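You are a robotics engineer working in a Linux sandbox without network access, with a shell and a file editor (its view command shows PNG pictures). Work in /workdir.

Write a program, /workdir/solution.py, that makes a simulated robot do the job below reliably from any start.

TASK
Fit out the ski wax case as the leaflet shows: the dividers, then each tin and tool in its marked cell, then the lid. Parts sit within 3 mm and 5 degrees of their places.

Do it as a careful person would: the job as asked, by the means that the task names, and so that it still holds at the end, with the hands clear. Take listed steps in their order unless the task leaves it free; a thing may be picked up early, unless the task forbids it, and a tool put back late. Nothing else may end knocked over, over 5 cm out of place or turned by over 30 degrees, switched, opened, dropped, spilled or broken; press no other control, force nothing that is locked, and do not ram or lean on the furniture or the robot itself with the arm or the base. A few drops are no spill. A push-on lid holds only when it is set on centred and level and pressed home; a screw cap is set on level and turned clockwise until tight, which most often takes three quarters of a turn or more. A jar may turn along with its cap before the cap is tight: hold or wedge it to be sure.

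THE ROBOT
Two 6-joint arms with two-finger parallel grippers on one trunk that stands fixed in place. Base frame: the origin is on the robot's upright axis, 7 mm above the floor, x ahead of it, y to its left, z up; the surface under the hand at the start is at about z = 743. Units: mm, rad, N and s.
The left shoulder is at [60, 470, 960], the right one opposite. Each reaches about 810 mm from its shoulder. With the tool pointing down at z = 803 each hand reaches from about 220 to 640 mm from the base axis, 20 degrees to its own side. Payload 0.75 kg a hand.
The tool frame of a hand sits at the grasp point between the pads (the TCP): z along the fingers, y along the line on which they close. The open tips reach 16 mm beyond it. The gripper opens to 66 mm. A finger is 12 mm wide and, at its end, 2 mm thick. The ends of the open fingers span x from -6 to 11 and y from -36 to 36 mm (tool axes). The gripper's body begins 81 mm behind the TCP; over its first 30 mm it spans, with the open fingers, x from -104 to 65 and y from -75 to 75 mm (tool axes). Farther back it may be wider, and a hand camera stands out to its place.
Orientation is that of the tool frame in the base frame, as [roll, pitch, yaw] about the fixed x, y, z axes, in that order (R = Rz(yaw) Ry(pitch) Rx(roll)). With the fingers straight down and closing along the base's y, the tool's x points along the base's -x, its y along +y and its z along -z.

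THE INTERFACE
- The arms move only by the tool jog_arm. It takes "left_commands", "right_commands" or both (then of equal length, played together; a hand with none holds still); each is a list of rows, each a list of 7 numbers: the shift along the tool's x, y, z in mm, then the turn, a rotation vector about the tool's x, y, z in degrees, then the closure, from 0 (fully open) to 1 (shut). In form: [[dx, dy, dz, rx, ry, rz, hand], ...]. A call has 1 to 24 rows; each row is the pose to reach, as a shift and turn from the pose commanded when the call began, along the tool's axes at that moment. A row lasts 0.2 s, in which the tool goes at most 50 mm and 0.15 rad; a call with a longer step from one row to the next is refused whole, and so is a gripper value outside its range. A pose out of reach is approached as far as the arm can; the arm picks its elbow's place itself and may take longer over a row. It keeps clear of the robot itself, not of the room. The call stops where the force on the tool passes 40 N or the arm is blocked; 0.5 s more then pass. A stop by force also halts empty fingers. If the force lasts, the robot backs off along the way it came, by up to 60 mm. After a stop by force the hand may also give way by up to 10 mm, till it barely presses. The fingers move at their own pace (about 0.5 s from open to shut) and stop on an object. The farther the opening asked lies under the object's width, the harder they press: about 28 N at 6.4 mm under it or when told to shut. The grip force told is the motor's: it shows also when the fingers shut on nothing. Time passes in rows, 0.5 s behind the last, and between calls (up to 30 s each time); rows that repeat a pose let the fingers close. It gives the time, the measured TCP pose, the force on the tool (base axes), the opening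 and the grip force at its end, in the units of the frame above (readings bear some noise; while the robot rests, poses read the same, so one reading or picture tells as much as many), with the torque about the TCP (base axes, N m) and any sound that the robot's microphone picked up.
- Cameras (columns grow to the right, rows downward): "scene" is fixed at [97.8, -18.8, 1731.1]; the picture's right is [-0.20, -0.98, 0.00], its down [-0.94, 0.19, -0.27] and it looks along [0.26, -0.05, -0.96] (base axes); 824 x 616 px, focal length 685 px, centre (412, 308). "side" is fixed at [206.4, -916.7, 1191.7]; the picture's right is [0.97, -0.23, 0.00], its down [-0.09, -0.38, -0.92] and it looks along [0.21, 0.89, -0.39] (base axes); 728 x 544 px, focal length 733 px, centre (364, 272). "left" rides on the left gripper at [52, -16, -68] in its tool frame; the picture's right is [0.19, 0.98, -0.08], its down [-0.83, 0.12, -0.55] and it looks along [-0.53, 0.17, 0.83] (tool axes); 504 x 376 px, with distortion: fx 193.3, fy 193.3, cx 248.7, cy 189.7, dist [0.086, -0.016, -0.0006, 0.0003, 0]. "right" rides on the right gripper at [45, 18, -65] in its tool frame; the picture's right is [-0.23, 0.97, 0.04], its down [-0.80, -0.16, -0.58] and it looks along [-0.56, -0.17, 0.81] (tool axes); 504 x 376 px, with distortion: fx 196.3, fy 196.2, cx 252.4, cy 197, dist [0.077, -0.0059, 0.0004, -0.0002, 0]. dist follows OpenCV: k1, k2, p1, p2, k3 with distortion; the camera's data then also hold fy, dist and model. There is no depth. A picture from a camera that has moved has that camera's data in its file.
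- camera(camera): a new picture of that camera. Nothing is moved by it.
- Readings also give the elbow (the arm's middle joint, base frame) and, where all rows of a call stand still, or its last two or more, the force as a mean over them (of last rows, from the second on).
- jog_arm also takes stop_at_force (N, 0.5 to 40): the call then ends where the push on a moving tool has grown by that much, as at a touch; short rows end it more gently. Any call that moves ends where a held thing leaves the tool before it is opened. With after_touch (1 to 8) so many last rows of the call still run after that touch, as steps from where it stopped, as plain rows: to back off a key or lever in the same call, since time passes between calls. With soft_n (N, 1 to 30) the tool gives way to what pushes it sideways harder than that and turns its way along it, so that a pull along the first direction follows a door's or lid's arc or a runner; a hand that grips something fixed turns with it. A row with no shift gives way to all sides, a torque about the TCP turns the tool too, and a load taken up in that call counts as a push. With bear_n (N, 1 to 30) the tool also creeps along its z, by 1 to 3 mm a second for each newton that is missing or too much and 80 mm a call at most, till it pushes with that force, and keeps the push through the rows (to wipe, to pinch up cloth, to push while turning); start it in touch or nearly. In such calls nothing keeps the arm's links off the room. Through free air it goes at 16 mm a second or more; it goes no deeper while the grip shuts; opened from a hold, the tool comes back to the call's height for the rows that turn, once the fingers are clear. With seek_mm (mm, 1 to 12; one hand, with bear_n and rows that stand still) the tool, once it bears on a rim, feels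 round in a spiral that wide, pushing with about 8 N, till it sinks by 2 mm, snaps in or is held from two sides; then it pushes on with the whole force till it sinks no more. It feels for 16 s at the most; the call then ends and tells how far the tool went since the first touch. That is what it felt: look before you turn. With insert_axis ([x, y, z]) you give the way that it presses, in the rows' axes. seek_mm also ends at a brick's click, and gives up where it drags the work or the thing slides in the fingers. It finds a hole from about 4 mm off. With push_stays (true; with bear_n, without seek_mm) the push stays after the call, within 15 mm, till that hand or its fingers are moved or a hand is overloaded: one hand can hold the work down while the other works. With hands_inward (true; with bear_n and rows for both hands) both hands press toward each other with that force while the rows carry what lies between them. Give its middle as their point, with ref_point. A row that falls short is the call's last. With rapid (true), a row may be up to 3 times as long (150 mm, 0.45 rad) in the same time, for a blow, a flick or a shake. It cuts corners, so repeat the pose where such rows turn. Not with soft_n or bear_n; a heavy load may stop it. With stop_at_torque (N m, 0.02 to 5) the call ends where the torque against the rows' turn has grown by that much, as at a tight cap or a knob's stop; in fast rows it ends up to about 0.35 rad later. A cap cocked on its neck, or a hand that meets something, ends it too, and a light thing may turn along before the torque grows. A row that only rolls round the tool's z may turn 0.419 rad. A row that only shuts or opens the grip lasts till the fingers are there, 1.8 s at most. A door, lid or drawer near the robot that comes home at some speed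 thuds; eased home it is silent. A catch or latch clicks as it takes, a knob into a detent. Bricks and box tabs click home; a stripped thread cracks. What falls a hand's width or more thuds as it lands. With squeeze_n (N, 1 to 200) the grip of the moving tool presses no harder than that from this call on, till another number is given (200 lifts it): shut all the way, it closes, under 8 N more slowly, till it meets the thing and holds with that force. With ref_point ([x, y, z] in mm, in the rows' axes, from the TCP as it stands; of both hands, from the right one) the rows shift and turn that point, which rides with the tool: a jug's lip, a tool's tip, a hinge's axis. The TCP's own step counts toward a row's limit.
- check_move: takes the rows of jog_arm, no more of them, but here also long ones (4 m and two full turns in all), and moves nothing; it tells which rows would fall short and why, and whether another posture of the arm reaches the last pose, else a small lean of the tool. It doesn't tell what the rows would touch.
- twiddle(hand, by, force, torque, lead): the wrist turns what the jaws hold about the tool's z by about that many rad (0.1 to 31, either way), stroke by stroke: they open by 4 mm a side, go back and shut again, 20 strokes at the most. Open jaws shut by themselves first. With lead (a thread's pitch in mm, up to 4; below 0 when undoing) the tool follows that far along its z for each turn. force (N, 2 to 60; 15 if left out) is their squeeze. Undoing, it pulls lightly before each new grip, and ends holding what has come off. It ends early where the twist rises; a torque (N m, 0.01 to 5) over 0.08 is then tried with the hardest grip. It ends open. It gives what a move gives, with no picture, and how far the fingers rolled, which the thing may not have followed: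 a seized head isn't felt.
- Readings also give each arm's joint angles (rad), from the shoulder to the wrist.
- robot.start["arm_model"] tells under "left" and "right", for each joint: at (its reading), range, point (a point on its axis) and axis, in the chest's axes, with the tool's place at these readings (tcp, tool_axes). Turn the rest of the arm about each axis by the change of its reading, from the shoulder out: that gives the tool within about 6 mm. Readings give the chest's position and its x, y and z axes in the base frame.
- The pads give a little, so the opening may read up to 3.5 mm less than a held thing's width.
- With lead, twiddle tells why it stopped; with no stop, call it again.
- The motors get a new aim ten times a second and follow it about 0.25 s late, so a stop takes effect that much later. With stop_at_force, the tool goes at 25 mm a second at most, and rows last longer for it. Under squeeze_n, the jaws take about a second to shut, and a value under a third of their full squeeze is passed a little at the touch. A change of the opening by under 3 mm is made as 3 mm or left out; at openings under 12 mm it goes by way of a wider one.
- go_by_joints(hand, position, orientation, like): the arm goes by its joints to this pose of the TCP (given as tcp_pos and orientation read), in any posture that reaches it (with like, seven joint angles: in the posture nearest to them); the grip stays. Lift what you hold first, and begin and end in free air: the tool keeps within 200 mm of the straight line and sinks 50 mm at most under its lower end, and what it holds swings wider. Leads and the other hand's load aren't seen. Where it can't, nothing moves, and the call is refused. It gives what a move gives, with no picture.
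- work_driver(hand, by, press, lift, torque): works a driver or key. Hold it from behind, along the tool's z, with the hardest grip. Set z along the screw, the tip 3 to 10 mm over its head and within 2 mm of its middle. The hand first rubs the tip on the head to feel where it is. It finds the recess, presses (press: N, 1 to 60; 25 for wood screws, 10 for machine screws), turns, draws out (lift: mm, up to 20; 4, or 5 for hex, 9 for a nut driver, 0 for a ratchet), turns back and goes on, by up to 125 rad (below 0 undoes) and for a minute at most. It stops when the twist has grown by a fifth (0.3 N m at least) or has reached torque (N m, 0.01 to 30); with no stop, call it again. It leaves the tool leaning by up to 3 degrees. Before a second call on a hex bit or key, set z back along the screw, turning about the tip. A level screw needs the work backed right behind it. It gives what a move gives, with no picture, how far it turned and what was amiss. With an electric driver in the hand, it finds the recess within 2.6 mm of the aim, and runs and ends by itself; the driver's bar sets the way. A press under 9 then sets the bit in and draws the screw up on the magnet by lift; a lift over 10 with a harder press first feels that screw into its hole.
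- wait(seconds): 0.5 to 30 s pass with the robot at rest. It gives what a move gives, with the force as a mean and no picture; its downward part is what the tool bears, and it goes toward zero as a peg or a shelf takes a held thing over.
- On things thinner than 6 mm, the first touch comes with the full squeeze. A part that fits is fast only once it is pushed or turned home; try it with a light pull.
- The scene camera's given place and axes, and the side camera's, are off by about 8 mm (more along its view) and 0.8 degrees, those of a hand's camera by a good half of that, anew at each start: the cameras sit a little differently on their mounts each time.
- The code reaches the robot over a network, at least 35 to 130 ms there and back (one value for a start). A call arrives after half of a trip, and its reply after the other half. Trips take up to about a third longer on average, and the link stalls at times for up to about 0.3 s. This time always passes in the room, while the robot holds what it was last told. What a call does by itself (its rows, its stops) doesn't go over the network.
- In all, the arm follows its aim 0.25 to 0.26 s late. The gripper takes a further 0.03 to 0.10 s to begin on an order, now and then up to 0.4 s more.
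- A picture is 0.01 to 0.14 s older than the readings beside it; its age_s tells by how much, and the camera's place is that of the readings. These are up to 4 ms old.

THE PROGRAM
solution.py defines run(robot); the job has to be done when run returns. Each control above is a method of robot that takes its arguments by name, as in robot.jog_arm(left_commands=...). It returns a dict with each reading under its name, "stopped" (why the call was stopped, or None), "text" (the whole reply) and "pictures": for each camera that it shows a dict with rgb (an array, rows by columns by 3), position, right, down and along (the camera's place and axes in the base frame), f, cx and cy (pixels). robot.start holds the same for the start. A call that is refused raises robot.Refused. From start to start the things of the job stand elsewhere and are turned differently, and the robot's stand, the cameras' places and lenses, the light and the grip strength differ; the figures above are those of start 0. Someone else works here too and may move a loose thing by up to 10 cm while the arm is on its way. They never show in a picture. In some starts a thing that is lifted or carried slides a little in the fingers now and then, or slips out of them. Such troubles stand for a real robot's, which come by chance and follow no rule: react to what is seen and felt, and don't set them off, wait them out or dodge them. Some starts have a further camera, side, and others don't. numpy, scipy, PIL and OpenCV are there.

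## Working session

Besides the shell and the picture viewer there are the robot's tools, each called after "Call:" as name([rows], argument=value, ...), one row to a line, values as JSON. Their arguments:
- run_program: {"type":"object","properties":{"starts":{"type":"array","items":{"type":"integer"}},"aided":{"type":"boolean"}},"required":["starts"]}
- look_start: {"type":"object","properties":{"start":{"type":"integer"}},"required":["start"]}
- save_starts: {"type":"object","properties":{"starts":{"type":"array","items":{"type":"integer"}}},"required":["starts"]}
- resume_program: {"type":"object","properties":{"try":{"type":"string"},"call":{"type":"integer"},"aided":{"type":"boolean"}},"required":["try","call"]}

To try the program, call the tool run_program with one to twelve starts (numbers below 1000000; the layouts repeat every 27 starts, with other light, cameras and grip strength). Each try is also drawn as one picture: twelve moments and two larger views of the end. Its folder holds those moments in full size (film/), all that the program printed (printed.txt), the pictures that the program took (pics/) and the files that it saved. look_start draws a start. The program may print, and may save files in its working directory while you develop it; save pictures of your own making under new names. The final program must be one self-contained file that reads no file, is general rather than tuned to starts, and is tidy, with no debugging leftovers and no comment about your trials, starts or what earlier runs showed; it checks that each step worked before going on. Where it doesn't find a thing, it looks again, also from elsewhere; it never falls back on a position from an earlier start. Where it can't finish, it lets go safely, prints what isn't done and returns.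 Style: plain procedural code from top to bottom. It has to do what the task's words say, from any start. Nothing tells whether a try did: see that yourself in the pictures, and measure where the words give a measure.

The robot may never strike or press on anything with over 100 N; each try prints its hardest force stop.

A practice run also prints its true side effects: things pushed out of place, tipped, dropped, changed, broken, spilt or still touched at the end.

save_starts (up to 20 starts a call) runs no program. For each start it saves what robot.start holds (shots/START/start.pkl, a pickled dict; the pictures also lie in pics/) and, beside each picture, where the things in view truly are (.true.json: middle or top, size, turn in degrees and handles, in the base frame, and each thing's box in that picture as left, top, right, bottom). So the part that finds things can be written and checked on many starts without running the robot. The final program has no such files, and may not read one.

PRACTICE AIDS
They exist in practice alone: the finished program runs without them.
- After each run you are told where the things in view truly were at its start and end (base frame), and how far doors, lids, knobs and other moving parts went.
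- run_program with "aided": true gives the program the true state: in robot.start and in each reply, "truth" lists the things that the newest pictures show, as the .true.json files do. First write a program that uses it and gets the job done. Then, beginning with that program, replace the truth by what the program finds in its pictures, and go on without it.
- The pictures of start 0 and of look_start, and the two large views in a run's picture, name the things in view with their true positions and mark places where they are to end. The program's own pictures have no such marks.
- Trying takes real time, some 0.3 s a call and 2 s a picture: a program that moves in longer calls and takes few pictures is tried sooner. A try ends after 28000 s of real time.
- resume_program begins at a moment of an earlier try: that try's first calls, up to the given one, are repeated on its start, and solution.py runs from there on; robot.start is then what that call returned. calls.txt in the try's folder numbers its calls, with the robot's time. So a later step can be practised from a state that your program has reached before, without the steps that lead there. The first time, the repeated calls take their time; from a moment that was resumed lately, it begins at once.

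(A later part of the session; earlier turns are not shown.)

```bash
cd /workdir; cat src/a_geometry.py src/c_arms.py
```

```text
"""Fits out the ski wax case: dividers, tins, tools and lid, in the leaflet's order.

Lengths are in mm, angles in rad, poses are 4x4 matrices. The world frame has the base frame's axes and is tied
to the case as it is first seen, with z = 0 on the felt that it stands on.
"""
import itertools

import cv2
import numpy as np
from scipy.ndimage import gaussian_filter1d, maximum_filter
from scipy.optimize import least_squares
from scipy.spatial import ConvexHull
from scipy.spatial.transform import Rotation

# ---------------------------------------------------------------- poses

DEG = np.pi / 180
X, Y, Z = np.eye(3)
inv = np.linalg.inv


def norm(v):
    return np.sqrt((np.asarray(v) ** 2).sum(-1))


def unit(v):
    return np.asarray(v) / (norm(v)[..., None] + 1e-12)


def shift(x=0.0, y=0.0, z=0.0):
    x, y, z = np.broadcast_arrays(x, y, z)
    T = np.tile(np.eye(4), x.shape + (1, 1))
    T[..., 0, 3], T[..., 1, 3], T[..., 2, 3] = x, y, z
    return T


def turn(axis, angle):
    i, j = {'x': (1, 2), 'y': (2, 0), 'z': (0, 1)}[axis]
    T = np.tile(np.eye(4), np.shape(angle) + (1, 1))
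    T[..., i, i] = T[..., j, j] = np.cos(angle)
    T[..., j, i], T[..., i, j] = np.sin(angle), -np.sin(angle)
    return T


def twist(v):
    T = shift(*v[:3])
    T[:3, :3] = Rotation.from_rotvec(v[3:]).as_matrix()
    return T


def untwist(T):
    return np.concatenate([T[..., :3, 3], Rotation.from_matrix(T[..., :3, :3]).as_rotvec()], -1)


def apply(T, points):
    return np.asarray(points, float) @ np.swapaxes(T[..., :3, :3], -1, -2) + (
        T[:3, 3] if T.ndim == 2 else T[..., None, :3, 3])


def nudged(T, v):
    """T shifted by v[:3] and turned by v[3:] about its own origin, along the outer axes."""
    return shift(*T[:3, 3]) @ twist(v) @ shift(*-T[:3, 3]) @ T


def heading(T):
    return np.arctan2(T[1, 0], T[0, 0])


def grid(*axes):
    return np.stack(np.meshgrid(*axes, indexing='ij'), -1).reshape(-1, len(axes)).astype(float)


# ---------------------------------------------------------------- the kit

# Hue (degrees), its spread, and the ranges of saturation and brightness.
COLOURS = {
    'blue': (213, 25, .2, 1, .25, 1), 'green': (130, 32, .2, 1, .3, 1), 'white': (0, 999, 0, .16, .45, 1),
    'yellow': (54, 13, .3, 1, .35, 1), 'red': (0, 16, .3, 1, .3, 1), 'purple': (282, 28, .18, 1, .2, 1),
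    'birch': (46, 15, .1, .65, .5, 1), 'cherry': (26, 19, .3, .92, .3, 1), 'cork': (40, 18, .15, .8, .35, 1),
    'black': (0, 999, 0, .22, 0, .5), 'orange': (24, 15, .45, 1, .45, 1), 'leather': (21, 14, .42, .95, .2, 1),
    'brass': (42, 12, .5, 1, .3, 1), 'walnut': (20, 18, .25, .9, .08, .72), 'cream': (45, 60, 0, .35, .5, 1),
    'felt': (115, 48, .06, .6, .08, .7),
}
RIM, FLOOR, TABLE = 32, 6, -8
DIVIDERS, FIXTURES = ('long', 'short'), ('board', 'stands', 'leaflet', 'trunk')
COLUMNS, ROWS = (-64.5, -19.5, 45), (-45, 0, 45)
LONG_GROOVES, SHORT_GROOVES = (-22.5, 22.5), (-42, 3)
TIN_CELLS = dict(zip(('blue', 'green', 'white', 'yellow', 'red', 'purple'), itertools.product(COLUMNS, ROWS)))

# The parts: the leaflet's step, name, shape, colour, and the seat's x and y in the case.
PARTS = ([(2, 'long divider', 'long', 'birch', (0, y)) for y in LONG_GROOVES]
         + [(3, 'short divider', 'short', 'cherry', (x, 0)) for x in SHORT_GROOVES]
         + [(4, colour + ' tin', 'tin', colour, TIN_CELLS[colour]) for colour in ('white', 'green', 'blue')]
         + [(5, colour + ' tin', 'tin', colour, TIN_CELLS[colour]) for colour in ('purple', 'red', 'yellow')]
         + [(6, 'cork', 'cork', 'cork', (45, 45)), (6, 'brush', 'brush', 'black', (45, -45)),
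            (7, 'flask', 'flask', 'orange', (45, 0)), (8, 'lid', 'lid', 'leather', (0, 0))])


def box(x0, x1, y0, y1, z0, z1, colour=''):
    return np.array([[x0, y0], [x1, y0], [x1, y1], [x0, y1]], float), z0, z1, colour


def block(length, width, z0, z1, colour=''):
    return box(-length / 2, length / 2, -width / 2, width / 2, z0, z1, colour)


def cylinder(radius, z0, z1, colour=''):
    angles = np.arange(24) * np.pi / 12
    return 1.005 * radius * np.c_[np.cos(angles), np.sin(angles)], z0, z1, colour


def between(half, gaps, width=6.2):
    """The stretches of a strip that remain beside its grooves or notches."""
    return np.r_[-half, np.add.outer(gaps, [-width / 2, width / 2]).ravel(), half].reshape(-1, 2)


def depth_outside(shape, points):
    """About how far points (in the shape's frame) lie outside the shape; negative inside."""
    return np.maximum.reduceat(points @ shape['normals'].T - shape['offsets'], shape['first'], -1).min(-1)


def make_shape(scale, prisms, prints=(), pitch=4.5, rounding=0.0):
    """Planes, edge samples and face samples of upright prisms, with flat prints on them. The origin is midway up."""
    middle = max(p[2] for p in prisms) / 2
    normals, offsets, first, corners, edges, faces, colours = [], [], [], [], [], [], []
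    for outline, z0, z1, colour in list(prisms) + list(prints):
        low, high = (np.c_[outline, np.full(len(outline), z - middle)] * scale for z in (z0, z1))
        sides = np.cross(unit(np.roll(low, -1, 0) - low), Z)
        lines, centre = [], high.mean(0)
        for k, side in enumerate(sides):
            after = (k + 1) % len(sides)
            lines.append((high[k], high[after], side if z1 > z0 else Z, Z, False))
            count = min(int(norm(high[k] - high[after]) / pitch / 2) + 1, 12)
            for u in (np.arange(count) + .5) / count:
                p, drop = high[k] + u * (high[after] - high[k]), low[k] - high[k]
                faces += [(*centre + v * (p - centre), *Z) for v in (.45, .78)]
                if z1 > z0:
                    faces += [(*centre + v * (p - centre) + drop, *-Z) for v in (.45, .78)]
                    faces += [(*p + v * drop, *side) for v in (.2, .5, .8)]
            if z1 > z0:
                lines += [(low[k], low[after], side, -Z, False), (low[k], high[k], sides[k - 1], side, len(sides) > 4)]
        colours += [colour] * (len(faces) - len(colours))
        for a, b, one, other, smooth in lines:
            length, curved = norm(b - a), len(sides) > 4
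            count = int(np.clip(round(length / pitch * (1 if z1 > z0 else 1.6)), 1 if curved else 4, 24))
            edges += [(*(a + b) / 2 + u * (length - 4) * unit(b - a), *unit(b - a), *one, *other, smooth,
                       length + 9 * curved) for u in (np.arange(count) + .5) / count - .5]
        if z1 > z0:
            first.append(len(normals))
            normals += [*sides, Z, -Z]
            offsets += [*(sides * low).sum(1), high[0, 2], -low[0, 2]]
            corners += [*low, *high]
    corners, edges, faces = np.array(corners), np.array(edges), np.array(faces)
    shape = dict(normals=np.array(normals), offsets=np.array(offsets), first=first, half=corners.max(0),
                 corners=corners[ConvexHull(corners).vertices])
    across = .3 * (edges[:, 6:9] - edges[:, 9:12])
    bare = np.minimum(depth_outside(shape, edges[:, :3] + across), depth_outside(shape, edges[:, :3] - across)) > 0
    outer = depth_outside(shape, faces[:, :3] + .3 * faces[:, 3:]) > 0
    edges[:, :3] -= rounding * (edges[:, 6:9] + edges[:, 9:12]) * (1 - edges[:, 12:13])
    return dict(shape, rounding=rounding, edges=edges[bare], faces=faces[outer], colours=np.array(colours)[outer])


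def make_shapes(scale):
    walls = [block(203, 164, 0, FLOOR)]
    for s in (-1, 1):
        walls += [box(*sorted((88 * s, 92 * s)), -72.5, 72.5, FLOOR, RIM),
                  box(-88, 88, *sorted((68.5 * s, 72.5 * s)), FLOOR, RIM)]
        walls += [box(*sorted((84.5 * s, 88 * s)), a, b, FLOOR, RIM) for a, b in between(68.5, LONG_GROOVES)]
        walls += [box(a, b, *sorted((65 * s, 68.5 * s)), FLOOR, RIM) for a, b in between(84.5, SHORT_GROOVES)]
    prisms = dict(
        long=[block(174.8, 5, 0, 13)] + [box(a, b, -2.5, 2.5, 13, 26) for a, b in between(87.4, SHORT_GROOVES)],
        short=[block(135.8, 5, 13, 26)] + [box(a, b, -2.5, 2.5, 0, 13) for a, b in between(67.9, LONG_GROOVES)],
        tin=[cylinder(18, 0, 54)],
        brush=[block(75, 36, 18, 50), block(68, 31, 0, 18, 'any')],
        cork=[block(75, 36, 0, 50)],
        flask=[block(75, 36, 0, 35), cylinder(12.5, 35, 55, 'white')],
        lid=[block(199, 160, 0, 65), cylinder(6, 65, 74, 'any'), cylinder(13, 74, 88, 'brass')])
    shapes = {kind: make_shape(scale, parts, rounding=dict(long=0, short=0, tin=.2).get(kind, .5))
              for kind, parts in prisms.items()}
    return dict(shapes, case=make_shape(scale, walls, case_labels()),
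                board=make_shape(scale, [block(720, 310, 0, -TABLE)], [block(703, 293, -TABLE, -TABLE)], pitch=15),
                stands=make_shape(scale, [box(x - 7, x + 7, y - 10, y + 10, 0, 9)
                                          for x, y in grid([-49, 49], [-67.5, -22.5, 22.5, 67.5])], pitch=15),
                leaflet=make_shape(scale, [block(420, 350, 0, 30)], pitch=15),
                trunk=make_shape(1, [block(400, 1300, 0, 400)], pitch=99))


def case_labels():
    return ([box(x - 13, x + 13, y - 10, y + 10, 6.5, 6.5, colour) for colour, (x, y) in TIN_CELLS.items()]
            + [box(16, 74, y - 8, y + 8, 6.5, 6.5, 'cream') for y in ROWS])


# ---------------------------------------------------------------- the arms

LOWER = np.array([-3.0, -1.7, .45, -2.2, .25, -2.95])
UPPER = np.array([3.0, 1.19, 2.7, 2.2, 2.1, 2.95])
UPPER_ARM, ELBOW_SET, FOREARM, HAND = np.hypot(59.55, 300), np.arctan2(59.55, 300), 300, 199.8
OPEN, SHOULDER_HEIGHT = 66, 205
FINGER = np.array([[x, y, z] for z, xs, ys in ((16, (-1.5, 9), (0, 2.5)), (-38, (-10, 25), (1, 24)),
                                               (-52, (-14, 25), (1, 27)), (-81, (-20, 15), (1, 27)))
                   for x in xs for y in ys])
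# The rest of the hand as boxes in the tool frame: rail, camera, the block opposite it, and the wrist.
HAND_BOXES = [((-25, 25), (-76, 76), (-112, -80)), ((30, 70), (-30, 30), (-90, -58)),
              ((-106, -20), (-30, 30), (-150, -80)), ((-50, 60), (-45, 45), (-230, -110))]
HAND_BALLS = np.array([[0, 0, -150, 58], [0, 0, -100, 55], [0, 0, -50, 55], [0, 0, -8, 42], [0, 50, -96, 38],
                       [0, -50, -96, 38], [-68, 0, -115, 56], [52, 0, -85, 45]])
# How far an arm may differ from its readings: base shift and turn, joint zeros, joint flex, camera shift and turn.
ARM_SPREAD = np.r_[[15] * 3, .008, .008, .02, .01, .018, .014, .04, .03, .04, [.004] * 4, [3.5] * 3, [.005] * 3]


def forward(q):
    q = np.moveaxis(q, -1, 0)
    return (turn('z', q[0]) @ turn('y', q[1] + ELBOW_SET) @ shift(z=UPPER_ARM) @ turn('y', q[2] - ELBOW_SET)
            @ shift(z=FOREARM) @ turn('z', q[3]) @ turn('y', q[4]) @ turn('z', q[5]) @ shift(z=HAND))


def backward(T, least_bend=0.0):
    """The joint angles for a tool pose; with least_bend, those of the nearest pose that keeps the elbow so bent."""
    x, y, z = np.moveaxis(T[..., :3, 3] - HAND * T[..., :3, 2], -1, 0)
    bend = np.arccos(np.clip((x * x + y * y + z * z - UPPER_ARM ** 2 - FOREARM ** 2) / (2 * UPPER_ARM * FOREARM), -1, 1))
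    able = np.maximum(bend, least_bend)
    lean = np.arctan2(np.hypot(x, y), z) - np.arctan2(FOREARM * np.sin(able), UPPER_ARM + FOREARM * np.cos(able))
    W = turn('y', -lean - able) @ turn('z', -np.arctan2(y, x)) @ T
    return np.stack([np.arctan2(y, x), lean - ELBOW_SET, bend + ELBOW_SET, np.arctan2(W[..., 1, 2], W[..., 0, 2]),
                     np.arccos(np.clip(W[..., 2, 2], -1, 1)), np.arctan2(W[..., 2, 1], -W[..., 2, 0])], -1)


def weight_torque(q):
    """What the arm's own weight puts on each joint, in N m."""
    q = np.moveaxis(q, -1, 0)
    s, c = np.sin(q[1] + q[2]), np.cos(q[1] + q[2])
    elbow = 3.68 * s + .71 * (c * np.cos(q[3]) * np.sin(q[4]) + s * np.cos(q[4]))
    return np.stack([0 * s, elbow + 6.3 * np.sin(q[1] + ELBOW_SET), elbow, -.71 * s * np.sin(q[3]) * np.sin(q[4]),
                     .71 * (s * np.cos(q[3]) * np.cos(q[4]) + c * np.sin(q[4])), 0 * s], -1)


def joint_error(arm, q):
    return arm['errors'][6:12] + np.r_[0, arm['errors'][12:16], 0] * weight_torque(q)


def tool_pose(arm, q=None):
    """Where the tool truly is at these joint readings."""
    q = arm['q'] if q is None else q
    return arm['base'] @ twist(arm['errors'][:6]) @ forward(q + joint_error(arm, q))


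def joints_for(arm, T):
    q = backward(inv(arm['base'] @ twist(arm['errors'][:6])) @ T, LOWER[2] - ELBOW_SET - .03)
    return q - joint_error(arm, q - joint_error(arm, q))


def joint_room(q):
    return np.minimum(q - LOWER, UPPER - q).min(-1)


def camera_mount(arm):
    return nudged(arm['mount'], arm['errors'][16:])


def read_pose(reply, name):
    T = shift(*reply[name + '_tcp_pos'])
    T[:3, :3] = Rotation.from_euler('xyz', reply[name + '_orientation']).as_matrix()
    return T


def make_arm(start, name, side):
    return dict(name=name, side=side, shoulder=shift(*np.add(start['chest position'], [60, 470 * side, 0])),
                mount=inv(read_pose(start, name)) @ camera_pose(start['pictures'][name]),
                errors=np.zeros(len(ARM_SPREAD)), gains=np.ones(3), opening=OPEN, held=None, parked=False)


def take_readings(job, reply):
    for arm in job['arms']:
        arm['q'] = backward(inv(arm['shoulder']) @ read_pose(reply, arm['name']))
        arm['width'] = reply[arm['name'] + '_gripper_width']
        arm['force'] = np.array(reply[arm['name'] + '_contact_force'])
        if arm['held']:
            arm['held']['T'] = tool_pose(arm) @ arm['hold']
    return reply['stopped']


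def go_by_joints(job, arm, q):
    """A move through free air, after which the commanded pose is known afresh."""
    T = arm['shoulder'] @ forward(q)
    like = np.insert(q * [-arm['side'], 1, 1, -arm['side'], 1, -arm['side']], 2, 0)
    try:
        reply = job['robot'].go_by_joints(hand=arm['name'], position=T[:3, 3].tolist(), like=like.tolist(),
                                          orientation=Rotation.from_matrix(T[:3, :3]).as_euler('xyz').tolist())
    except job['robot'].Refused:
        note('REFUSED go_by_joints')  #DBG
        return False
    arm['command'] = q
    return not take_readings(job, reply)


def send(job, arm, commands):
    """Plays joint commands as rows. False if the robot refused or stopped them."""
    rows = [arm['command']]
    for q in commands:
        step = untwist(inv(forward(rows[-1])) @ forward(q))
        rows += list(np.linspace(rows[-1], q, int(max(norm(step[:3]) / 45, norm(step[3:]) / .135)) + 2)[1:])
    arm['parked'] = False
    for k in range(1, len(rows), 24):
        steps = untwist(inv(forward(arm['command'])) @ forward(np.array(rows[k:k + 24]))) / np.repeat([1, DEG], 3)
        steps = np.c_[steps, np.full(len(steps), np.clip(1 - arm['opening'] / OPEN, 0, 1))]
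        try:
            stopped = take_readings(job, job['robot'].jog_arm(**{arm['name'] + '_commands': steps.tolist()}))
        except job['robot'].Refused:
            note('REFUSED jog_arm')  #DBG
            return False
        if stopped:
            arm['command'] = arm['q']
            go_by_joints(job, arm, np.clip(joints_for(arm, shift(z=15) @ tool_pose(arm)), LOWER, UPPER))
            return False
        arm['command'] = rows[k:k + 24][-1]
    return True


def friction(q):
    """How far each joint rests from its command under the arm's weight, and its play to either side of that."""
    load = weight_torque(q)
    return (-([0, 3.5, 0, 0, 0, 0] + [0, 2.8, 1.8, 0, 0, 0] * load) / 1000,
            ([2.7, 8, 8, 2.5, 4.5, 2.5] + [0, 1.7, 0, 0, 0, 0] * load) / 1000)


def follow(job, arm, path):
    """Takes the joints along a path, with each command led by what the joint loses to weight and friction."""
    lead, last, commands = arm['command'] - arm['q'], arm['q'], []
    for q in np.clip(path, LOWER - .03, UPPER + .03):
        sag, play = friction(q)
        missing = sag + np.sign(q - last) * play - lead
        lead = lead + missing * np.minimum(abs(q - last) / np.where(missing * (q - last) > 0, .003, .04), 1)
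        commands.append(np.clip(q + lead, LOWER - .045, UPPER + .03))
        last = q
    return send(job, arm, commands)


def line(A, B, step):
    """Poses from after A up to B, at most step mm apart."""
    v = np.r_[B[:3, 3] - A[:3, 3], untwist(B @ inv(A))[3:]]
    count = int(max(norm(v[:3]), 300 * norm(v[3:])) / step) + 1
    return np.array([nudged(A, v * k / count) for k in range(1, count + 1)])


def move(job, arm, T, step=20, within=None):
    """A straight move; with within, it is repeated until the tool is that near its aim sideways."""
    for _ in range(6 if within else 1):
        if not follow(job, arm, joints_for(arm, line(tool_pose(arm), T, step))):
            return False
        miss, askew = tool_pose(arm)[:3, 3] - T[:3, 3], untwist(tool_pose(arm) @ inv(T))[3:]
        note('   move', within, miss, askew / DEG)  #DBG
        if not within or norm(miss) > 15 or norm(np.r_[miss * [1, 1, .3], askew * [20, 20, 60]]) < within:
            break
    return True


def set_fingers(job, arm, opening):
    arm['opening'] = opening
    return send(job, arm, [arm['command']] * 2)


def hand_view(job, arm):
    picture = job['robot'].camera(camera=arm['name'])['pictures'][arm['name']]
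    view = placed_hand_view(arm, picture, arm['q'])
    if not other_arm(job, arm)['parked']:
        mask_arm(view, other_arm(job, arm))
    return view


def placed_hand_view(arm, picture, q):
    view = make_view(picture, tool_pose(arm, q) @ camera_mount(arm), arm['gains'])
    for side in (-1, 1):
        mask_out(view, apply(tool_pose(arm, q), (FINGER + Y * arm['width'] / 2) * [1, side, 1]))
    return view


def scene_view(job):
    view = make_view(job['robot'].camera(camera='scene')['pictures']['scene'], job['scene pose'], job['scene gains'])
    for arm in job['arms']:
        mask_arm(view, arm)
    return view


def other_arm(job, arm):
    return job['arms'][arm is job['arms'][0]]


def joint_places(arm, q):
    """Where the shoulder, elbow and wrist are."""
    elbow = arm['base'] @ turn('z', q[0]) @ turn('y', q[1] + ELBOW_SET) @ shift(z=UPPER_ARM)
    return [T[:3, 3] for T in (arm['base'], elbow, tool_pose(arm, q) @ shift(z=-HAND))]


def mask_arm(view, arm):
    T = tool_pose(arm)
    joints = [grid(*[(-45, 45)] * 3) + place for place in joint_places(arm, arm['q'])]
    bodies = [apply(T, grid(*span)) for span in HAND_BOXES] + [np.vstack(joints[:2]), np.vstack(joints[1:])]
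    bodies += [apply(T, (FINGER + Y * arm['width'] / 2) * [1, side, 1]) for side in (-1, 1)]
    if arm['held'] and arm['parked']:
        bodies.append(apply(arm['held']['T'], arm['held']['shape']['corners']))
    for corners in bodies:
        if apply(inv(view['T']), corners)[:, 2].min() > 10:
            mask_out(view, corners)


def arms_apart(arm, q, other, other_q):
    """About how far apart the two arms are in these postures."""
    def spheres(arm, q):
        shoulder, elbow, wrist = joint_places(arm, q)
        return np.r_[np.linspace(shoulder, elbow, 5), np.linspace(elbow, wrist, 7), apply(tool_pose(arm, q), HAND_BALLS[:, :3])]
    radii = np.r_[[52] * 12, HAND_BALLS[:, 3]]
    return (norm(spheres(arm, q)[:, None] - spheres(other, other_q)) - radii - radii[:, None]).min()


def looking_poses(arm, target, distances, slants, ahead):
    """Tool poses from which the hand's camera sees the target at that angle ahead of the fingers' direction."""
    side, slant, distance, roll = grid(np.arange(0, 360, 30) * DEG, slants, distances, np.arange(0, 360, 30) * DEG).T
    return (shift(*target) @ turn('z', side) @ turn('y', slant) @ shift(z=distance) @ turn('z', roll)
            @ turn('y', np.pi + ahead) @ shift(*-camera_mount(arm)[:3, 3]))
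```

```bash
cd /workdir; cat src/b_vision.py src/d_survey.py
```

```text
# ---------------------------------------------------------------- seeing

def camera_pose(picture):
    u, _, v = np.linalg.svd(np.array([picture['right'], picture['down'], picture['along']], float).T)
    T = shift(*picture['position'])
    T[:3, :3] = u @ v
    return T


def make_view(picture, T, gains=1.0):
    rgb = np.minimum(np.asarray(picture['rgb']) * gains, 255).astype(np.float32)
    free = np.zeros(rgb.shape[:2], np.uint8)
    free[4:-4, 4:-4] = 1
    return dict(T=T, rgb=rgb, free=free, dist=picture.get('dist'),
                focal=np.array([picture['f'], picture.get('fy', picture['f'])]),
                centre=np.array([picture['cx'], picture['cy']]) - .4)


def project(view, points):
    v = (points - view['T'][:3, 3]) @ view['T'][:3, :3]
    ab = v[..., :2] / np.maximum(v[..., 2:], 1e-2)
    if view['dist'] is not None:
        k1, k2, p1, p2 = view['dist'][:4]
        ab = np.clip(ab, -20, 20)
        r2 = np.minimum((ab ** 2).sum(-1, keepdims=True), 3)
        ab = ab * (1 + k1 * r2 + k2 * r2 ** 2 + 2 * ab @ [[p2], [p1]]) + r2 * [p2, p1]
    return ab * view['focal'] + view['centre']


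def sample(image, pixels, mode=cv2.INTER_LINEAR):
    if pixels.size == 0:
        return np.zeros(pixels.shape[:-1] + image.shape[2:], image.dtype)
    where = np.clip(pixels, -1e4, 1e4).astype(np.float32).reshape(len(pixels), -1, 2)
    return cv2.remap(image, where, None, mode).reshape(pixels.shape[:-1] + image.shape[2:])


def is_free(view, pixels):
    return sample(view['free'], pixels, cv2.INTER_NEAREST) > 0


def mask_out(view, corners, hem=9):
    """Marks the part of the picture that a convex body hides."""
    corners = corners[ConvexHull(project(dict(view, dist=None), corners)).vertices]
    outline = np.linspace(corners, np.roll(corners, -1, 0), 10, axis=1).reshape(-1, 3)
    outline = [np.clip(project(view, outline), -5000, 5000).round().astype(np.int32)]
    cv2.fillPoly(view['free'], outline, 0)
    cv2.polylines(view['free'], outline, True, 0, hem)


def in_sight(view, points, things):
    """Which points lie in the free part of the picture with none of the things before them."""
    seen, eye = is_free(view, project(view, points)), view['T'][:3, 3]
    rays = unit(eye - points)
    for thing in things:
        shape, back = thing['shape'], inv(thing['T'])
        near = np.flatnonzero(seen & (norm(np.cross(rays, thing['T'][:3, 3] - eye)) < norm(shape['half'])))
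        start = apply(back, points[near]) @ shape['normals'].T - shape['offsets']
        rate = apply(back, eye) @ shape['normals'].T - shape['offsets'] - start + 1e-9
        enter = np.maximum.reduceat(np.where(rate < 0, -start / rate, 0), shape['first'], 1)
        leave = np.minimum.reduceat(np.where(rate > 0, -start / rate, 1), shape['first'], 1)
        seen[near] = (enter >= leave).all(1)
    return seen


def likeness(rgb, colour, lit=1):
    """How well each pixel agrees with a named colour, from 0 to 1, allowing for glare and, unless lit, for shade."""
    hue, spread, s0, s1, v0, v1 = COLOURS[colour]
    h, s, v = cv2.cvtColor(rgb.reshape(1, -1, 3).astype(np.float32) / 255, cv2.COLOR_RGB2HSV)[0].T
    s0, s1 = s0 * (1 - (.4 + .5 * lit) * np.interp(v, (.65, .9), (0, 1))), s1 + .015 / (v + .01) + .25 * (1 - lit) * (spread < 999)
    miss = (np.maximum(abs((h - hue + 180) % 360 - 180) - spread, 0) / (7 + .4 / (s * v + .01))) ** 2
    miss += ((s - np.clip(s, s0, s1)) / .08) ** 2 + ((v - np.clip(v, v0 * (.25 + .75 * lit), v1)) / .15) ** 2
    return np.exp(-miss).reshape(rgb.shape[:-1])


def mark_backdrop(view, board, things):
    """Adds to the view how much each pixel differs from the felt, border or table that would lie bare there."""
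    rows, columns = view['free'].shape
    rays = (grid(range(rows), range(columns))[:, ::-1] - view['centre']) / view['focal']
    if view['dist'] is not None:
        rays = cv2.undistortPoints(rays[None], np.eye(3), np.array(view['dist'], float)).reshape(-1, 2)
    T = shift(z=-board['shape']['half'][2]) @ inv(board['T']) @ view['T']
    rays = np.c_[rays, np.ones(len(rays))] @ T[:3, :3].T
    ground = (T[:2, 3] + rays[:, :2] * T[2, 3] / np.maximum(-rays[:, 2:], .01)).reshape(rows, columns, 2)
    beyond = (abs(ground) - board['shape']['half'][:2]).max(2)
    bare = dict(view, free=view['free'].copy())
    for thing in things:
        mask_out(bare, apply(thing['T'], thing['shape']['corners']))
    r, g, b = np.moveaxis(np.log(cv2.GaussianBlur(view['rgb'], (0, 0), .7) + 12), 2, 0)
    tone = np.stack([r - g, g - b, np.maximum(r, g)], 2)
    view['novel'] = np.ones((rows, columns), np.float32)
    for start, end in ((-999, -9.5), (-6, -2), (6, 40)):
        known = tone[(beyond > start) & (beyond < end) & (bare['free'] > 0)]
        if len(known):
            off = tone - np.median(known, 0)
            off[..., 2] *= np.where(off[..., 2] < 0, .3, 1)
            off /= np.clip(5 * np.median(abs(known - np.median(known, 0)), 0), [.1, .13, .3], [.16, .25, .7])
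            here = (beyond > start - 5) & (beyond < end + (5 if end < 0 else 1e9))
            view['novel'][here] = np.minimum(view['novel'], 1 - np.exp(-norm(off) ** 4))[here]


def visible_edges(view, thing, others):
    """Edge samples of a thing that the view shows: points, pixels, and normals in the picture."""
    T, edges = thing['T'], thing['shape']['edges']
    to_eye = apply(inv(T), view['T'][:3, 3]) - edges[:, :3]
    one, other = (to_eye * edges[:, 6:9]).sum(1) > 0, (to_eye * edges[:, 9:12]).sum(1) > 0
    edges = edges[np.where(edges[:, 12] > 0, one ^ other, one | other)]
    outward = edges[:, 6:9] + edges[:, 9:12]
    seen = in_sight(view, apply(T, edges[:, :3] + (thing['shape']['rounding'] + .3) * outward), [thing] + others)
    edges, outward = edges[seen], outward[seen]
    points = apply(T, edges[:, :3])
    pixels = project(view, points)
    normals = unit(project(view, apply(T, edges[:, :3] + .1 * edges[:, 3:6])) - pixels)[:, ::-1] * [1, -1]
    normals *= np.sign(((project(view, apply(T, edges[:, :3] + .1 * outward)) - pixels) * normals).sum(1) + 1e-9)[:, None]
    return points, pixels, normals, edges


def edge_profiles(view, thing, others, reach):
    """Edge strength along each sample's normal (in half pixels), and how the sample moves with the thing."""
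    points, pixels, normals, edges = visible_edges(view, thing, others)
    line = pixels[:, None] + normals[:, None] * np.arange(-reach, reach + .1, .5)[:, None]
    run = np.minimum(.2 * edges[:, 13] * view['focal'][0] / norm(points - view['T'][:3, 3]), 1.7)
    along = (normals[:, ::-1] * [1, -1] * run[:, None])[:, None]
    profiles = np.array([sample(view['rgb'], line + k * along) for k in (-1, 0, 1)])
    slopes = 2 * gaussian_filter1d(profiles, 1.3, axis=2, order=1)
    slope = np.maximum(norm(slopes.mean(0)) - gaussian_filter1d(norm(slopes - slopes.mean(0)).mean(0), 2, axis=1), .01)
    slope *= is_free(view, line) * (128 / (gaussian_filter1d(profiles[1].max(2), 8, axis=1) + 20)) ** .5
    by_shift = np.stack([((project(view, points + .1 * e) - pixels) * normals).sum(1) * 10 for e in (X, Y, Z)], 1)
    return slope, np.c_[by_shift, np.cross(points - thing['T'][:3, 3], by_shift)], edges


def all_profiles(views, thing, others, reach):
    return [np.concatenate(part) for part in zip(*[edge_profiles(view, thing, others, reach) for view in views])]


def saturate(slope):
    return slope / (slope + 12)


def fit(views, thing, others, spread, axes=np.eye(3)):
    """The pose near the thing's own at which its edges best meet those in the views.

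    spread tells how far it may be off: three shifts and three turns, along the given axes."""
    basis = np.kron(np.eye(2), axes) * spread
    start = thing['T']
    slope, moves, _ = all_profiles(views, thing, others, 24)
    if len(slope) < 8:
        return start
    rng = np.random.default_rng(0)
    some = rng.permutation(len(slope))[:300]
    strength, moves = saturate(slope[some]), 2 * moves[some] @ basis
    width = np.percentile(norm(moves), 80)
    rarity = (np.maximum(unit(moves) @ unit(moves).T, 0) ** 2).sum(1).clip(4) ** -.5
    strength *= (rarity / rarity.mean())[:, None]
    tries, radius = rng.normal(size=(1200, 6)) * np.linspace(0, 1.4, 1200)[:, None] ** .5, 1
    while True:
        table = gaussian_filter1d(strength, max(.8, width * radius / 6), axis=1)
        index = np.clip(48.5 + tries @ moves.T, 0, 96).astype(int)
        score = table[np.arange(len(some)), index].mean(1) - .004 * (tries ** 2).sum(1)
        best = tries[np.argsort(-score)[:12]]
        radius *= .5
        if radius * width < .6:
            break
        tries = np.r_[best, np.repeat(best, 40, 0) + rng.normal(size=(480, 6)) * radius * .7]
    x = best[0]
    for reach in (3, 2.5, 2):
        slope, moves, _ = all_profiles(views, dict(thing, T=nudged(start, basis @ x)), others, reach)
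        rows, steps = np.arange(len(slope)), np.arange(-reach, reach + .1, .5)
        peaks = (slope[:, 1:-1] >= slope[:, :-2]) & (slope[:, 1:-1] > slope[:, 2:]) & (slope.min(1) > 0)[:, None]
        k = (peaks * saturate(slope[:, 1:-1]) * np.exp(-(steps[1:-1] / reach) ** 2)).argmax(1) + 1
        a, b, c = slope[rows, k - 1], slope[rows, k], slope[rows, k + 1]
        offset = steps[k] + np.clip(.25 * (a - c) / (a - 2 * b + c - 1e-9), -.5, .5)
        J, step = moves @ basis, np.zeros(6)
        for soft in (1, .6, .4, .4):
            weight = peaks[rows, k - 1] * saturate(b) ** 2 / (1 + ((offset - J @ step) / soft) ** 2) * 4
            step = np.linalg.solve(J.T * weight @ J + np.eye(6), J.T @ (weight * offset) - x)
        x = x + step
    return nudged(start, basis @ x)


def colour_match(views, thing, others):
    """The share of the thing's visible faces that has its colours, and the share of its near side in sight."""
    T, shape, total, seen, agreeing = thing['T'], thing['shape'], 1e-6, 1e-9, 0
    points, normals = apply(T, shape['faces'][:, :3]), shape['faces'][:, 3:] @ T[:3, :3].T
    for view in views:
        facing = (unit(view['T'][:3, 3] - points) * normals).sum(1)
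        front, facing = (facing > .1) & (shape['colours'] != 'any'), np.minimum(facing, .35)
        total += facing[front].sum()
        front[front] = in_sight(view, (points + .3 * normals)[front], [thing] + others)
        seen += facing[front].sum()
        for colour in set(shape['colours'][front]):
            these = front & (shape['colours'] == colour)
            pixels = project(view, points[these])
            like = likeness(sample(view['rgb'], pixels), colour or thing['colour'], normals[these, 2].clip(0, 1))
            agreeing += facing[these] @ (like * (.3 + .7 * sample(view['novel'], pixels) if 'novel' in view else 1))
    return agreeing / seen, seen / total


def edge_match(views, thing, others):
    """How clearly the views show edges where the thing has them, with extra weight on its least clear sides."""
    slope, moves, _ = all_profiles(views, thing, others, 3)
    if len(slope) < 8:
        return 0
    peak = slope[:, 4:9].max(1)
    clear = np.minimum(1.4 * saturate(peak), 1) * (peak >= np.maximum(slope[:, 3], slope[:, 9]))
    sides = np.maximum(unit(moves[:, :3]) @ np.c_[thing['T'][:3, :3], -thing['T'][:3, :3]], 0) ** 4
    return .6 * clear.mean() + .4 * np.sort((clear @ sides + clear.mean()) / (sides.sum(0) + 1))[:2].mean()


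def overflow(view, thing, others):
    """How much of the thing's colour goes on beyond its outline, on its worst side."""
    T, shape, worst = thing['T'], thing['shape'], 0
    for side in np.r_[np.eye(3), -np.eye(3)]:
        points = apply(T, shape['faces'][shape['faces'][:, 3:] @ side > .8, :3] + 7 * side)
        rays = unit(points - view['T'][:3, 3])
        seen = in_sight(view, points + rays * 200, [thing] + others)
        if abs(T[2, :3] @ side) < .5 and seen.sum() > 1:
            pixels = project(view, points[seen])
            like = likeness(sample(view['rgb'], pixels), thing['colour'], .5) * sample(view['novel'], pixels)
            worst = max(worst, like.mean())
    return worst


def rectify(view, T, half, step):
    """The picture laid out on the xy plane of T: colours, free mask, and each cell's place."""
    xs, ys = (np.arange(-h, h + .1, step) for h in half)
    points = apply(T, grid(xs, ys, [0])).reshape(len(xs), len(ys), 3)
    pixels = project(view, points)
    return sample(view['rgb'], pixels), is_free(view, pixels), points


def find_labels(view, T, radius, turns, scale):
    """Searches for the case's printed floor round the pose T; gives the match and the case's pose."""
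    paints = dict(blue=(70, 110, 200), green=(90, 180, 110), white=(200, 200, 200), yellow=(200, 190, 40),
                  red=(230, 90, 90), purple=(170, 100, 210), cream=(190, 180, 150))
    wood, best = (110, 75, 50), (-1, T)
    pattern = np.full((170, 130, 3), wood, np.float32)
    for outline, _, _, colour in case_labels():
        (x0, y0), (x1, y1) = (outline[[0, 2]] + [85, 65]).astype(int)
        pattern[x0:x1, y0:y1] = paints[colour]
    pattern = cv2.resize(pattern, None, fx=.5, fy=.5, interpolation=cv2.INTER_AREA)
    view = dict(view, rgb=cv2.GaussianBlur(view['rgb'], (0, 0), 1))
    for angle in turns:
        plane = T @ turn('z', angle) @ shift(z=(FLOOR - RIM / 2) * scale)
        rgb, free, points = rectify(view, plane, (85 + radius, 65 + radius), 2 * scale)
        rgb[~free] = wood
        _, value, _, (j, i) = cv2.minMaxLoc(cv2.matchTemplate(rgb, pattern, cv2.TM_CCOEFF_NORMED))
        if value > best[0]:
            best = value, shift(*points[i + 42, j + 32] - plane[:3, 3]) @ T @ turn('z', angle)
    return best


def outline_candidates(view, thing, rest, centre, half):
    """Poses, turned from the rest pose about the upright, where the thing's outline and colour seem to show."""
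    kind, upright = thing['kind'], abs(rest[2, 2]) > .9
    step, count = (3.5, 3) if kind == 'lid' else (2, 7)
    size = abs(rest[:3, :3]) @ thing['shape']['half']
    level = size[2] * (1 if kind == 'tin' and not upright else 1.5 if kind in ('flask', 'lid') and upright else 2)
    rgb, free, points = rectify(view, shift(*centre[:2], level), half, step)
    dx, dy = (cv2.Sobel(rgb, -1, i, 1 - i) / 8 for i in (0, 1))
    power = (dx ** 2 + dy ** 2).sum(2) + 1e-6
    strength = 1.5 * saturate(power ** .5) ** 2 * free
    middles = project(view, points + (kind == 'tin') * (size[2] - level) * Z)
    maps = [strength, strength * (dx ** 2 - dy ** 2).sum(2) / power, strength * (2 * dx * dy).sum(2) / power,
            likeness(sample(view['rgb'], middles), thing['colour'], .7) * free * (.2 + .8 * sample(view['novel'], middles))]
    reach = np.arange(-(norm(size[:2]) + 9) // step, (norm(size[:2]) + 9) // step + 2) * step
    cells = grid(reach, reach, [0]).reshape(len(reach), len(reach), 3)
    is_round = kind == 'tin' and upright
    angles = np.zeros(1) if is_round else np.arange(0, np.pi, max(3.5 / size[:2].max(), 3 * DEG))
    scores = []
    for angle in angles:
        if is_round:
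            outside, normal, share = norm(cells) - size[0], np.arctan2(cells[..., 1], cells[..., 0]), 1
        else:
            beyond = abs(apply(turn('z', -angle), cells))[..., :2] - size[:2]
            outside, normal, share = beyond.max(2), angle + beyond.argmax(2) * np.pi / 2, size[beyond.argmax(2)] ** .6
        line, inner, outer = np.exp(-(outside / step) ** 2) * share, outside < -.5, (abs(outside - 6) < 3) * share
        line = line / line.sum()
        kernels = [.3 * line, .7 * line * np.cos(2 * normal), .7 * line * np.sin(2 * normal),
                   inner / inner.sum() - .5 * outer / outer.sum()]
        scores.append(sum(cv2.filter2D(m.astype(np.float32), -1, k.astype(np.float32), borderType=cv2.BORDER_CONSTANT)
                          for m, k in zip(maps, kernels)))
    best, which = np.max(scores, 0), np.argmax(scores, 0)
    peaks = np.argwhere(best == maximum_filter(best, 13))
    peaks = peaks[np.argsort(-best[tuple(peaks.T)])]
    poses = []
    for i, j in peaks:
        T = shift(*points[i, j, :2], size[2]) @ turn('z', angles[which[i, j]]) @ rest
        if all(depth_outside(thing['shape'], apply(inv(P), T[:3, 3])) > 3 for P in poses):
            poses.append(T)
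        if len(poses) == count:
            break
    return poses


# ---------------------------------------------------------------- calibration and survey

def level(T, z):
    return shift(*T[:2, 3], z) @ turn('z', heading(T))


def set_scale(job, scale):
    shapes = make_shapes(scale)
    job['scale'] = scale
    for thing in job['parts'] + [job[kind] for kind in FIXTURES + ('case',)]:
        thing['shape'] = shapes[thing['kind']]


def solve_arms(job, arms):
    """Fits the arms' errors to their sightings of the case. Gives the kit's size factor and each sighting's miss."""
    def misses(u):
        parts = []
        for arm, errors in zip(arms, u[1:].reshape(len(arms), -1)):
            arm['errors'] = errors * ARM_SPREAD
            q, seen = (np.array(part) for part in zip(*arm['sightings']))
            seen[:, :3, 3] *= 1 + .03 * u[0]
            parts.append(untwist(inv(job['case']['T']) @ tool_pose(arm, q) @ camera_mount(arm) @ seen))
        return np.r_[(np.concatenate(parts) / [.25, .25, .4, .003, .003, .0015]).ravel(), u]

    u = np.concatenate([[0]] + [arm['errors'] / ARM_SPREAD for arm in arms])
    u = least_squares(misses, u, max_nfev=3).x
    u = least_squares(misses, u, max_nfev=10, loss='cauchy', f_scale=3).x
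    return 1 + .03 * u[0], norm(misses(u)[:-len(u)].reshape(-1, 6))


def sight_case(job, arm, q, picture):
    """Notes where a picture shows the case, first where the arm's model expects it and then farther round."""
    case, view = job['case'], placed_hand_view(arm, picture, q)
    guesses = [dict(case), dict(case, T=find_labels(view, case['T'], 70, np.arange(-9, 10, 3) * DEG, job['scale'])[1])]
    for guess, spread in itertools.product(guesses, ([3, 3, 5, .03, .03, .02], [1, 1, 2, .02, .02, .01])):
        guess['T'] = fit([view], guess, [], spread)
    best = max(guesses, key=lambda guess: edge_match([view], guess, []))
    if colour_match([view], best, [])[1] > .45 and edge_match([view], best, []) > .58:
        arm['sightings'].append((q, inv(view['T']) @ best['T']))


def register_scene(job, view):
    """Corrects the scene camera's pose by the board's plane and the case's place, and finds the board."""
    case, board, scale = job['case'], job['board'], job['scale']
    seen = fit([view], case, [], [3, 3, 15, .008, .008, .02])
    green = dict(view, rgb=np.dstack([100 * likeness(view['rgb'], 'felt')] * 3).astype(np.float32))
    felt = dict(shape=make_shape(scale, [block(703, 293, 0, .1)], pitch=15))
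    guesses = [fit([green], dict(felt, T=level(seen, seen[2, 3] - 15) @ turn('z', angle) @ shift(x, y)), [],
                   [10, 10, 6, .005, .005, .025]) for x, y, angle in grid([0, -30, 30], [35, 5, 65], [0, -.07, .07])]
    T = max(guesses, key=lambda T: edge_match([green], dict(felt, T=T), []))
    for picture, spread in ((green, [3, 3, 8, .006, .01, .006]), (view, [1, 1, 4, .008, .006, .002])):
        T = fit([picture], dict(felt, T=T), [], spread)
    T = T @ shift(z=-board['shape']['half'][2])
    board['T'] = level(T, -board['shape']['half'][2])
    view['T'], seen = board['T'] @ inv(T) @ view['T'], board['T'] @ inv(T) @ seen
    seen = fit([view], dict(case, T=level(seen, RIM / 2 * scale)), [], [3, 3, 0, 0, 0, .02])
    board['T'], view['T'] = case['T'] @ inv(seen) @ board['T'], case['T'] @ inv(seen) @ view['T']
    job['scene pose'] = view['T']
    job['leaflet']['T'] = board['T'] @ shift(0, 180, -4) @ turn('x', 65 * DEG) @ shift(0, 175 * scale, -13)
    job['stands']['T'] = board['T'] @ shift(*np.multiply([-235, -52.5, 8.5], scale))


def white_balance(job, views):
    """Colour gains that make the leaflet's paper grey in these views."""
    leaflet = job['leaflet']
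    points = apply(leaflet['T'], grid(np.linspace(-.7, .7, 20), np.linspace(-.8, .3, 14), [1]) * leaflet['shape']['half'])
    rgb = np.concatenate([sample(view['rgb'], project(view, points[in_sight(view, points, [])])) for view in views])
    if len(rgb) < 60:
        return np.ones(3)
    paper = np.median(rgb[rgb.min(1) >= np.median(rgb.min(1))], 0) + 1
    return np.minimum(paper.max() / paper, 1.3) ** .8


def ground_under(job, T):
    """The height of the felt or the table under a pose."""
    spot = apply(inv(job['board']['T']), T[:3, 3])
    return 0 if (abs(spot) < job['board']['shape']['half'])[:2].all() else TABLE * job['scale']


def lowest(thing):
    return apply(thing['T'], thing['shape']['corners'])[..., 2].min(-1)


def others_than(job, thing):
    return [other for other in job['parts'] + [job['case']] if other is not thing and other['T'] is not None]


def overlaps(a, b):
    def enters(one, other):
        depth = depth_outside(other['shape'], apply(inv(other['T']) @ one['T'], one['shape']['faces'][:, :3] * .8))
        thin = (one['kind'] in DIVIDERS) + (other['kind'] in DIVIDERS)
        return (depth < (-3, -1, 8)[thin]).mean() > (.12, .12, .2)[thin]
    near = norm(a['T'][:3, 3] - b['T'][:3, 3]) < norm(a['shape']['half']) + norm(b['shape']['half'])
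    return near and (enters(a, b) or enters(b, a))


def over_case(job, T, margin=0):
    return (abs(apply(inv(job['case']['T']), T[:3, 3])) < job['case']['shape']['half'] + margin)[:2].all()


def fallen_poses(kind):
    return [turn('x', np.pi / 2), turn('y', np.pi / 2)][:dict(lid=0, tin=1, long=1, short=1).get(kind, 2)]


def weigh(job, views, thing, T, spread):
    """A guess that the thing is at about T, with how well the views bear it out."""
    guess = dict(thing, T=T)
    others = [other for other in others_than(job, thing) if other['kind'] == 'case' or not overlaps(guess, other)]
    lean = .025 * spread if thing['kind'] == 'flask' else .002 * spread
    guess['T'] = fit(views[:1], guess, others, [spread, spread, 0, lean, lean, .6 * spread / thing['shape']['half'].max()])
    matches, shares = [], []
    for view in views:
        seen = dict(guess, T=fit([view], guess, others, [1.5, 1.5, 1, .01, .01, .01]))
        colour, share = colour_match([view], seen, others)
        spill = overflow(view, seen, others) * (.5 if thing['kind'] in DIVIDERS else .25) if 'novel' in view else 0
        matches.append(edge_match([view], seen, others) * colour * (1 - spill))
        shares.append(share ** 2)
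    doubt = max(0, .3 - sum(shares))
    guess['match'] = (np.dot(matches, shares) + doubt * (thing['match'] if T is thing['T'] else 0)) / (sum(shares) + doubt)
    return guess


def new_guesses(job, views, thing, rest):
    board, eye, guesses = job['board'], views[0]['T'][:3, 3], []
    unexplained = dict(views[0], free=views[0]['free'].copy())
    for other in [job['leaflet']] + ([] if thing['lifted'] else [job['case']]):
        mask_out(unexplained, apply(other['T'], other['shape']['corners'] * (.92 if other is job['leaflet'] else 1)), 3)
    for T in outline_candidates(unexplained, thing, rest, apply(board['T'], 30 * Y), abs(board['T'][:2, :2]) @ [450, 260]):
        ray = T[:3, 3] - eye
        for ground in (FLOOR, RIM)[:2 * thing['lifted']] if over_case(job, T) else (ground_under(job, T),):
            guess = weigh(job, views, thing, shift(*ray * ground / ray[2]) @ T, 5)
            guess['match'] *= (1 if rest[2, 2] > .9 else .85) * (.8 if over_case(job, T) else 1)
            guess['match'] *= np.interp((abs(apply(inv(board['T']), T[:3, 3]) - 40 * Y)[:2] - [400, 250]).max(), (0, 50), (1, .4))
            if thing['kind'] == 'lid' or not any(overlaps(guess, part) for part in job['parts'] if part['seated']):
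                guesses.append(guess)
    return guesses


def best_together(options):
    """Takes one guess or None from each list, so that no two overlap and they match best as a whole."""
    clashes, beam = {}, [(0, [])]
    for guesses in options:
        grown = [(total, chosen + [None]) for total, chosen in beam]
        for (total, chosen), guess in itertools.product(beam, [guess for guess in guesses if guess['match'] > .25]):
            for other in filter(None, chosen):
                if (id(guess), id(other)) not in clashes:
                    clashes[id(guess), id(other)] = overlaps(guess, other)
            if not any(clashes[id(guess), id(other)] for other in filter(None, chosen)):
                grown.append((total + (guess['match'] - .25) * (3 if guess['kind'] == 'lid' else 1), chosen + [guess]))
        beam = sorted(grown, key=lambda entry: -entry[0])[:400]
    return beam[0][1]


def survey(job, views):
    """Confirms where the loose parts are, and searches the first view for any that are not. None means not found."""
    loose = [thing for thing in job['parts'] if not thing['seated'] and thing is not job['worker']['held']]
    guesses = {thing['name']: [] for thing in loose}
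    mark_backdrop(views[0], job['board'], others_than(job, None))
    for thing, other in itertools.product(loose, loose):
        if other['T'] is not None and (other is thing or thing['kind'] == other['kind'] == 'tin' and len(views) > 1):
            guess = weigh(job, views, thing, other['T'], 2)
            moved = norm(apply(guess['T'] - other['T'], thing['shape']['corners'])).max() > 4
            guesses[thing['name']].append(guess if moved else dict(guess, T=other['T']))
    chosen = best_together([guesses[thing['name']] for thing in loose])
    for fallen, enough in ((False, .45), (True, .55)):
        unsure = {thing['name']: thing for thing, guess in zip(loose, chosen)
                  if (not guess or guess['match'] < enough) and not fallen
                  or fallen and thing['name'] in unsure and (thing['lifted'] or not guess or guess['match'] < enough)}
        for thing in unsure.values():
            for rest in fallen_poses(thing['kind']) if fallen else [np.eye(4)]:
                guesses[thing['name']] += new_guesses(job, views, thing, rest)
        chosen = best_together([guesses[thing['name']] for thing in loose])
    for thing, guess in zip(loose, chosen):
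        thing['T'], thing['match'] = (guess['T'], guess['match']) if guess else (None, 0)
```

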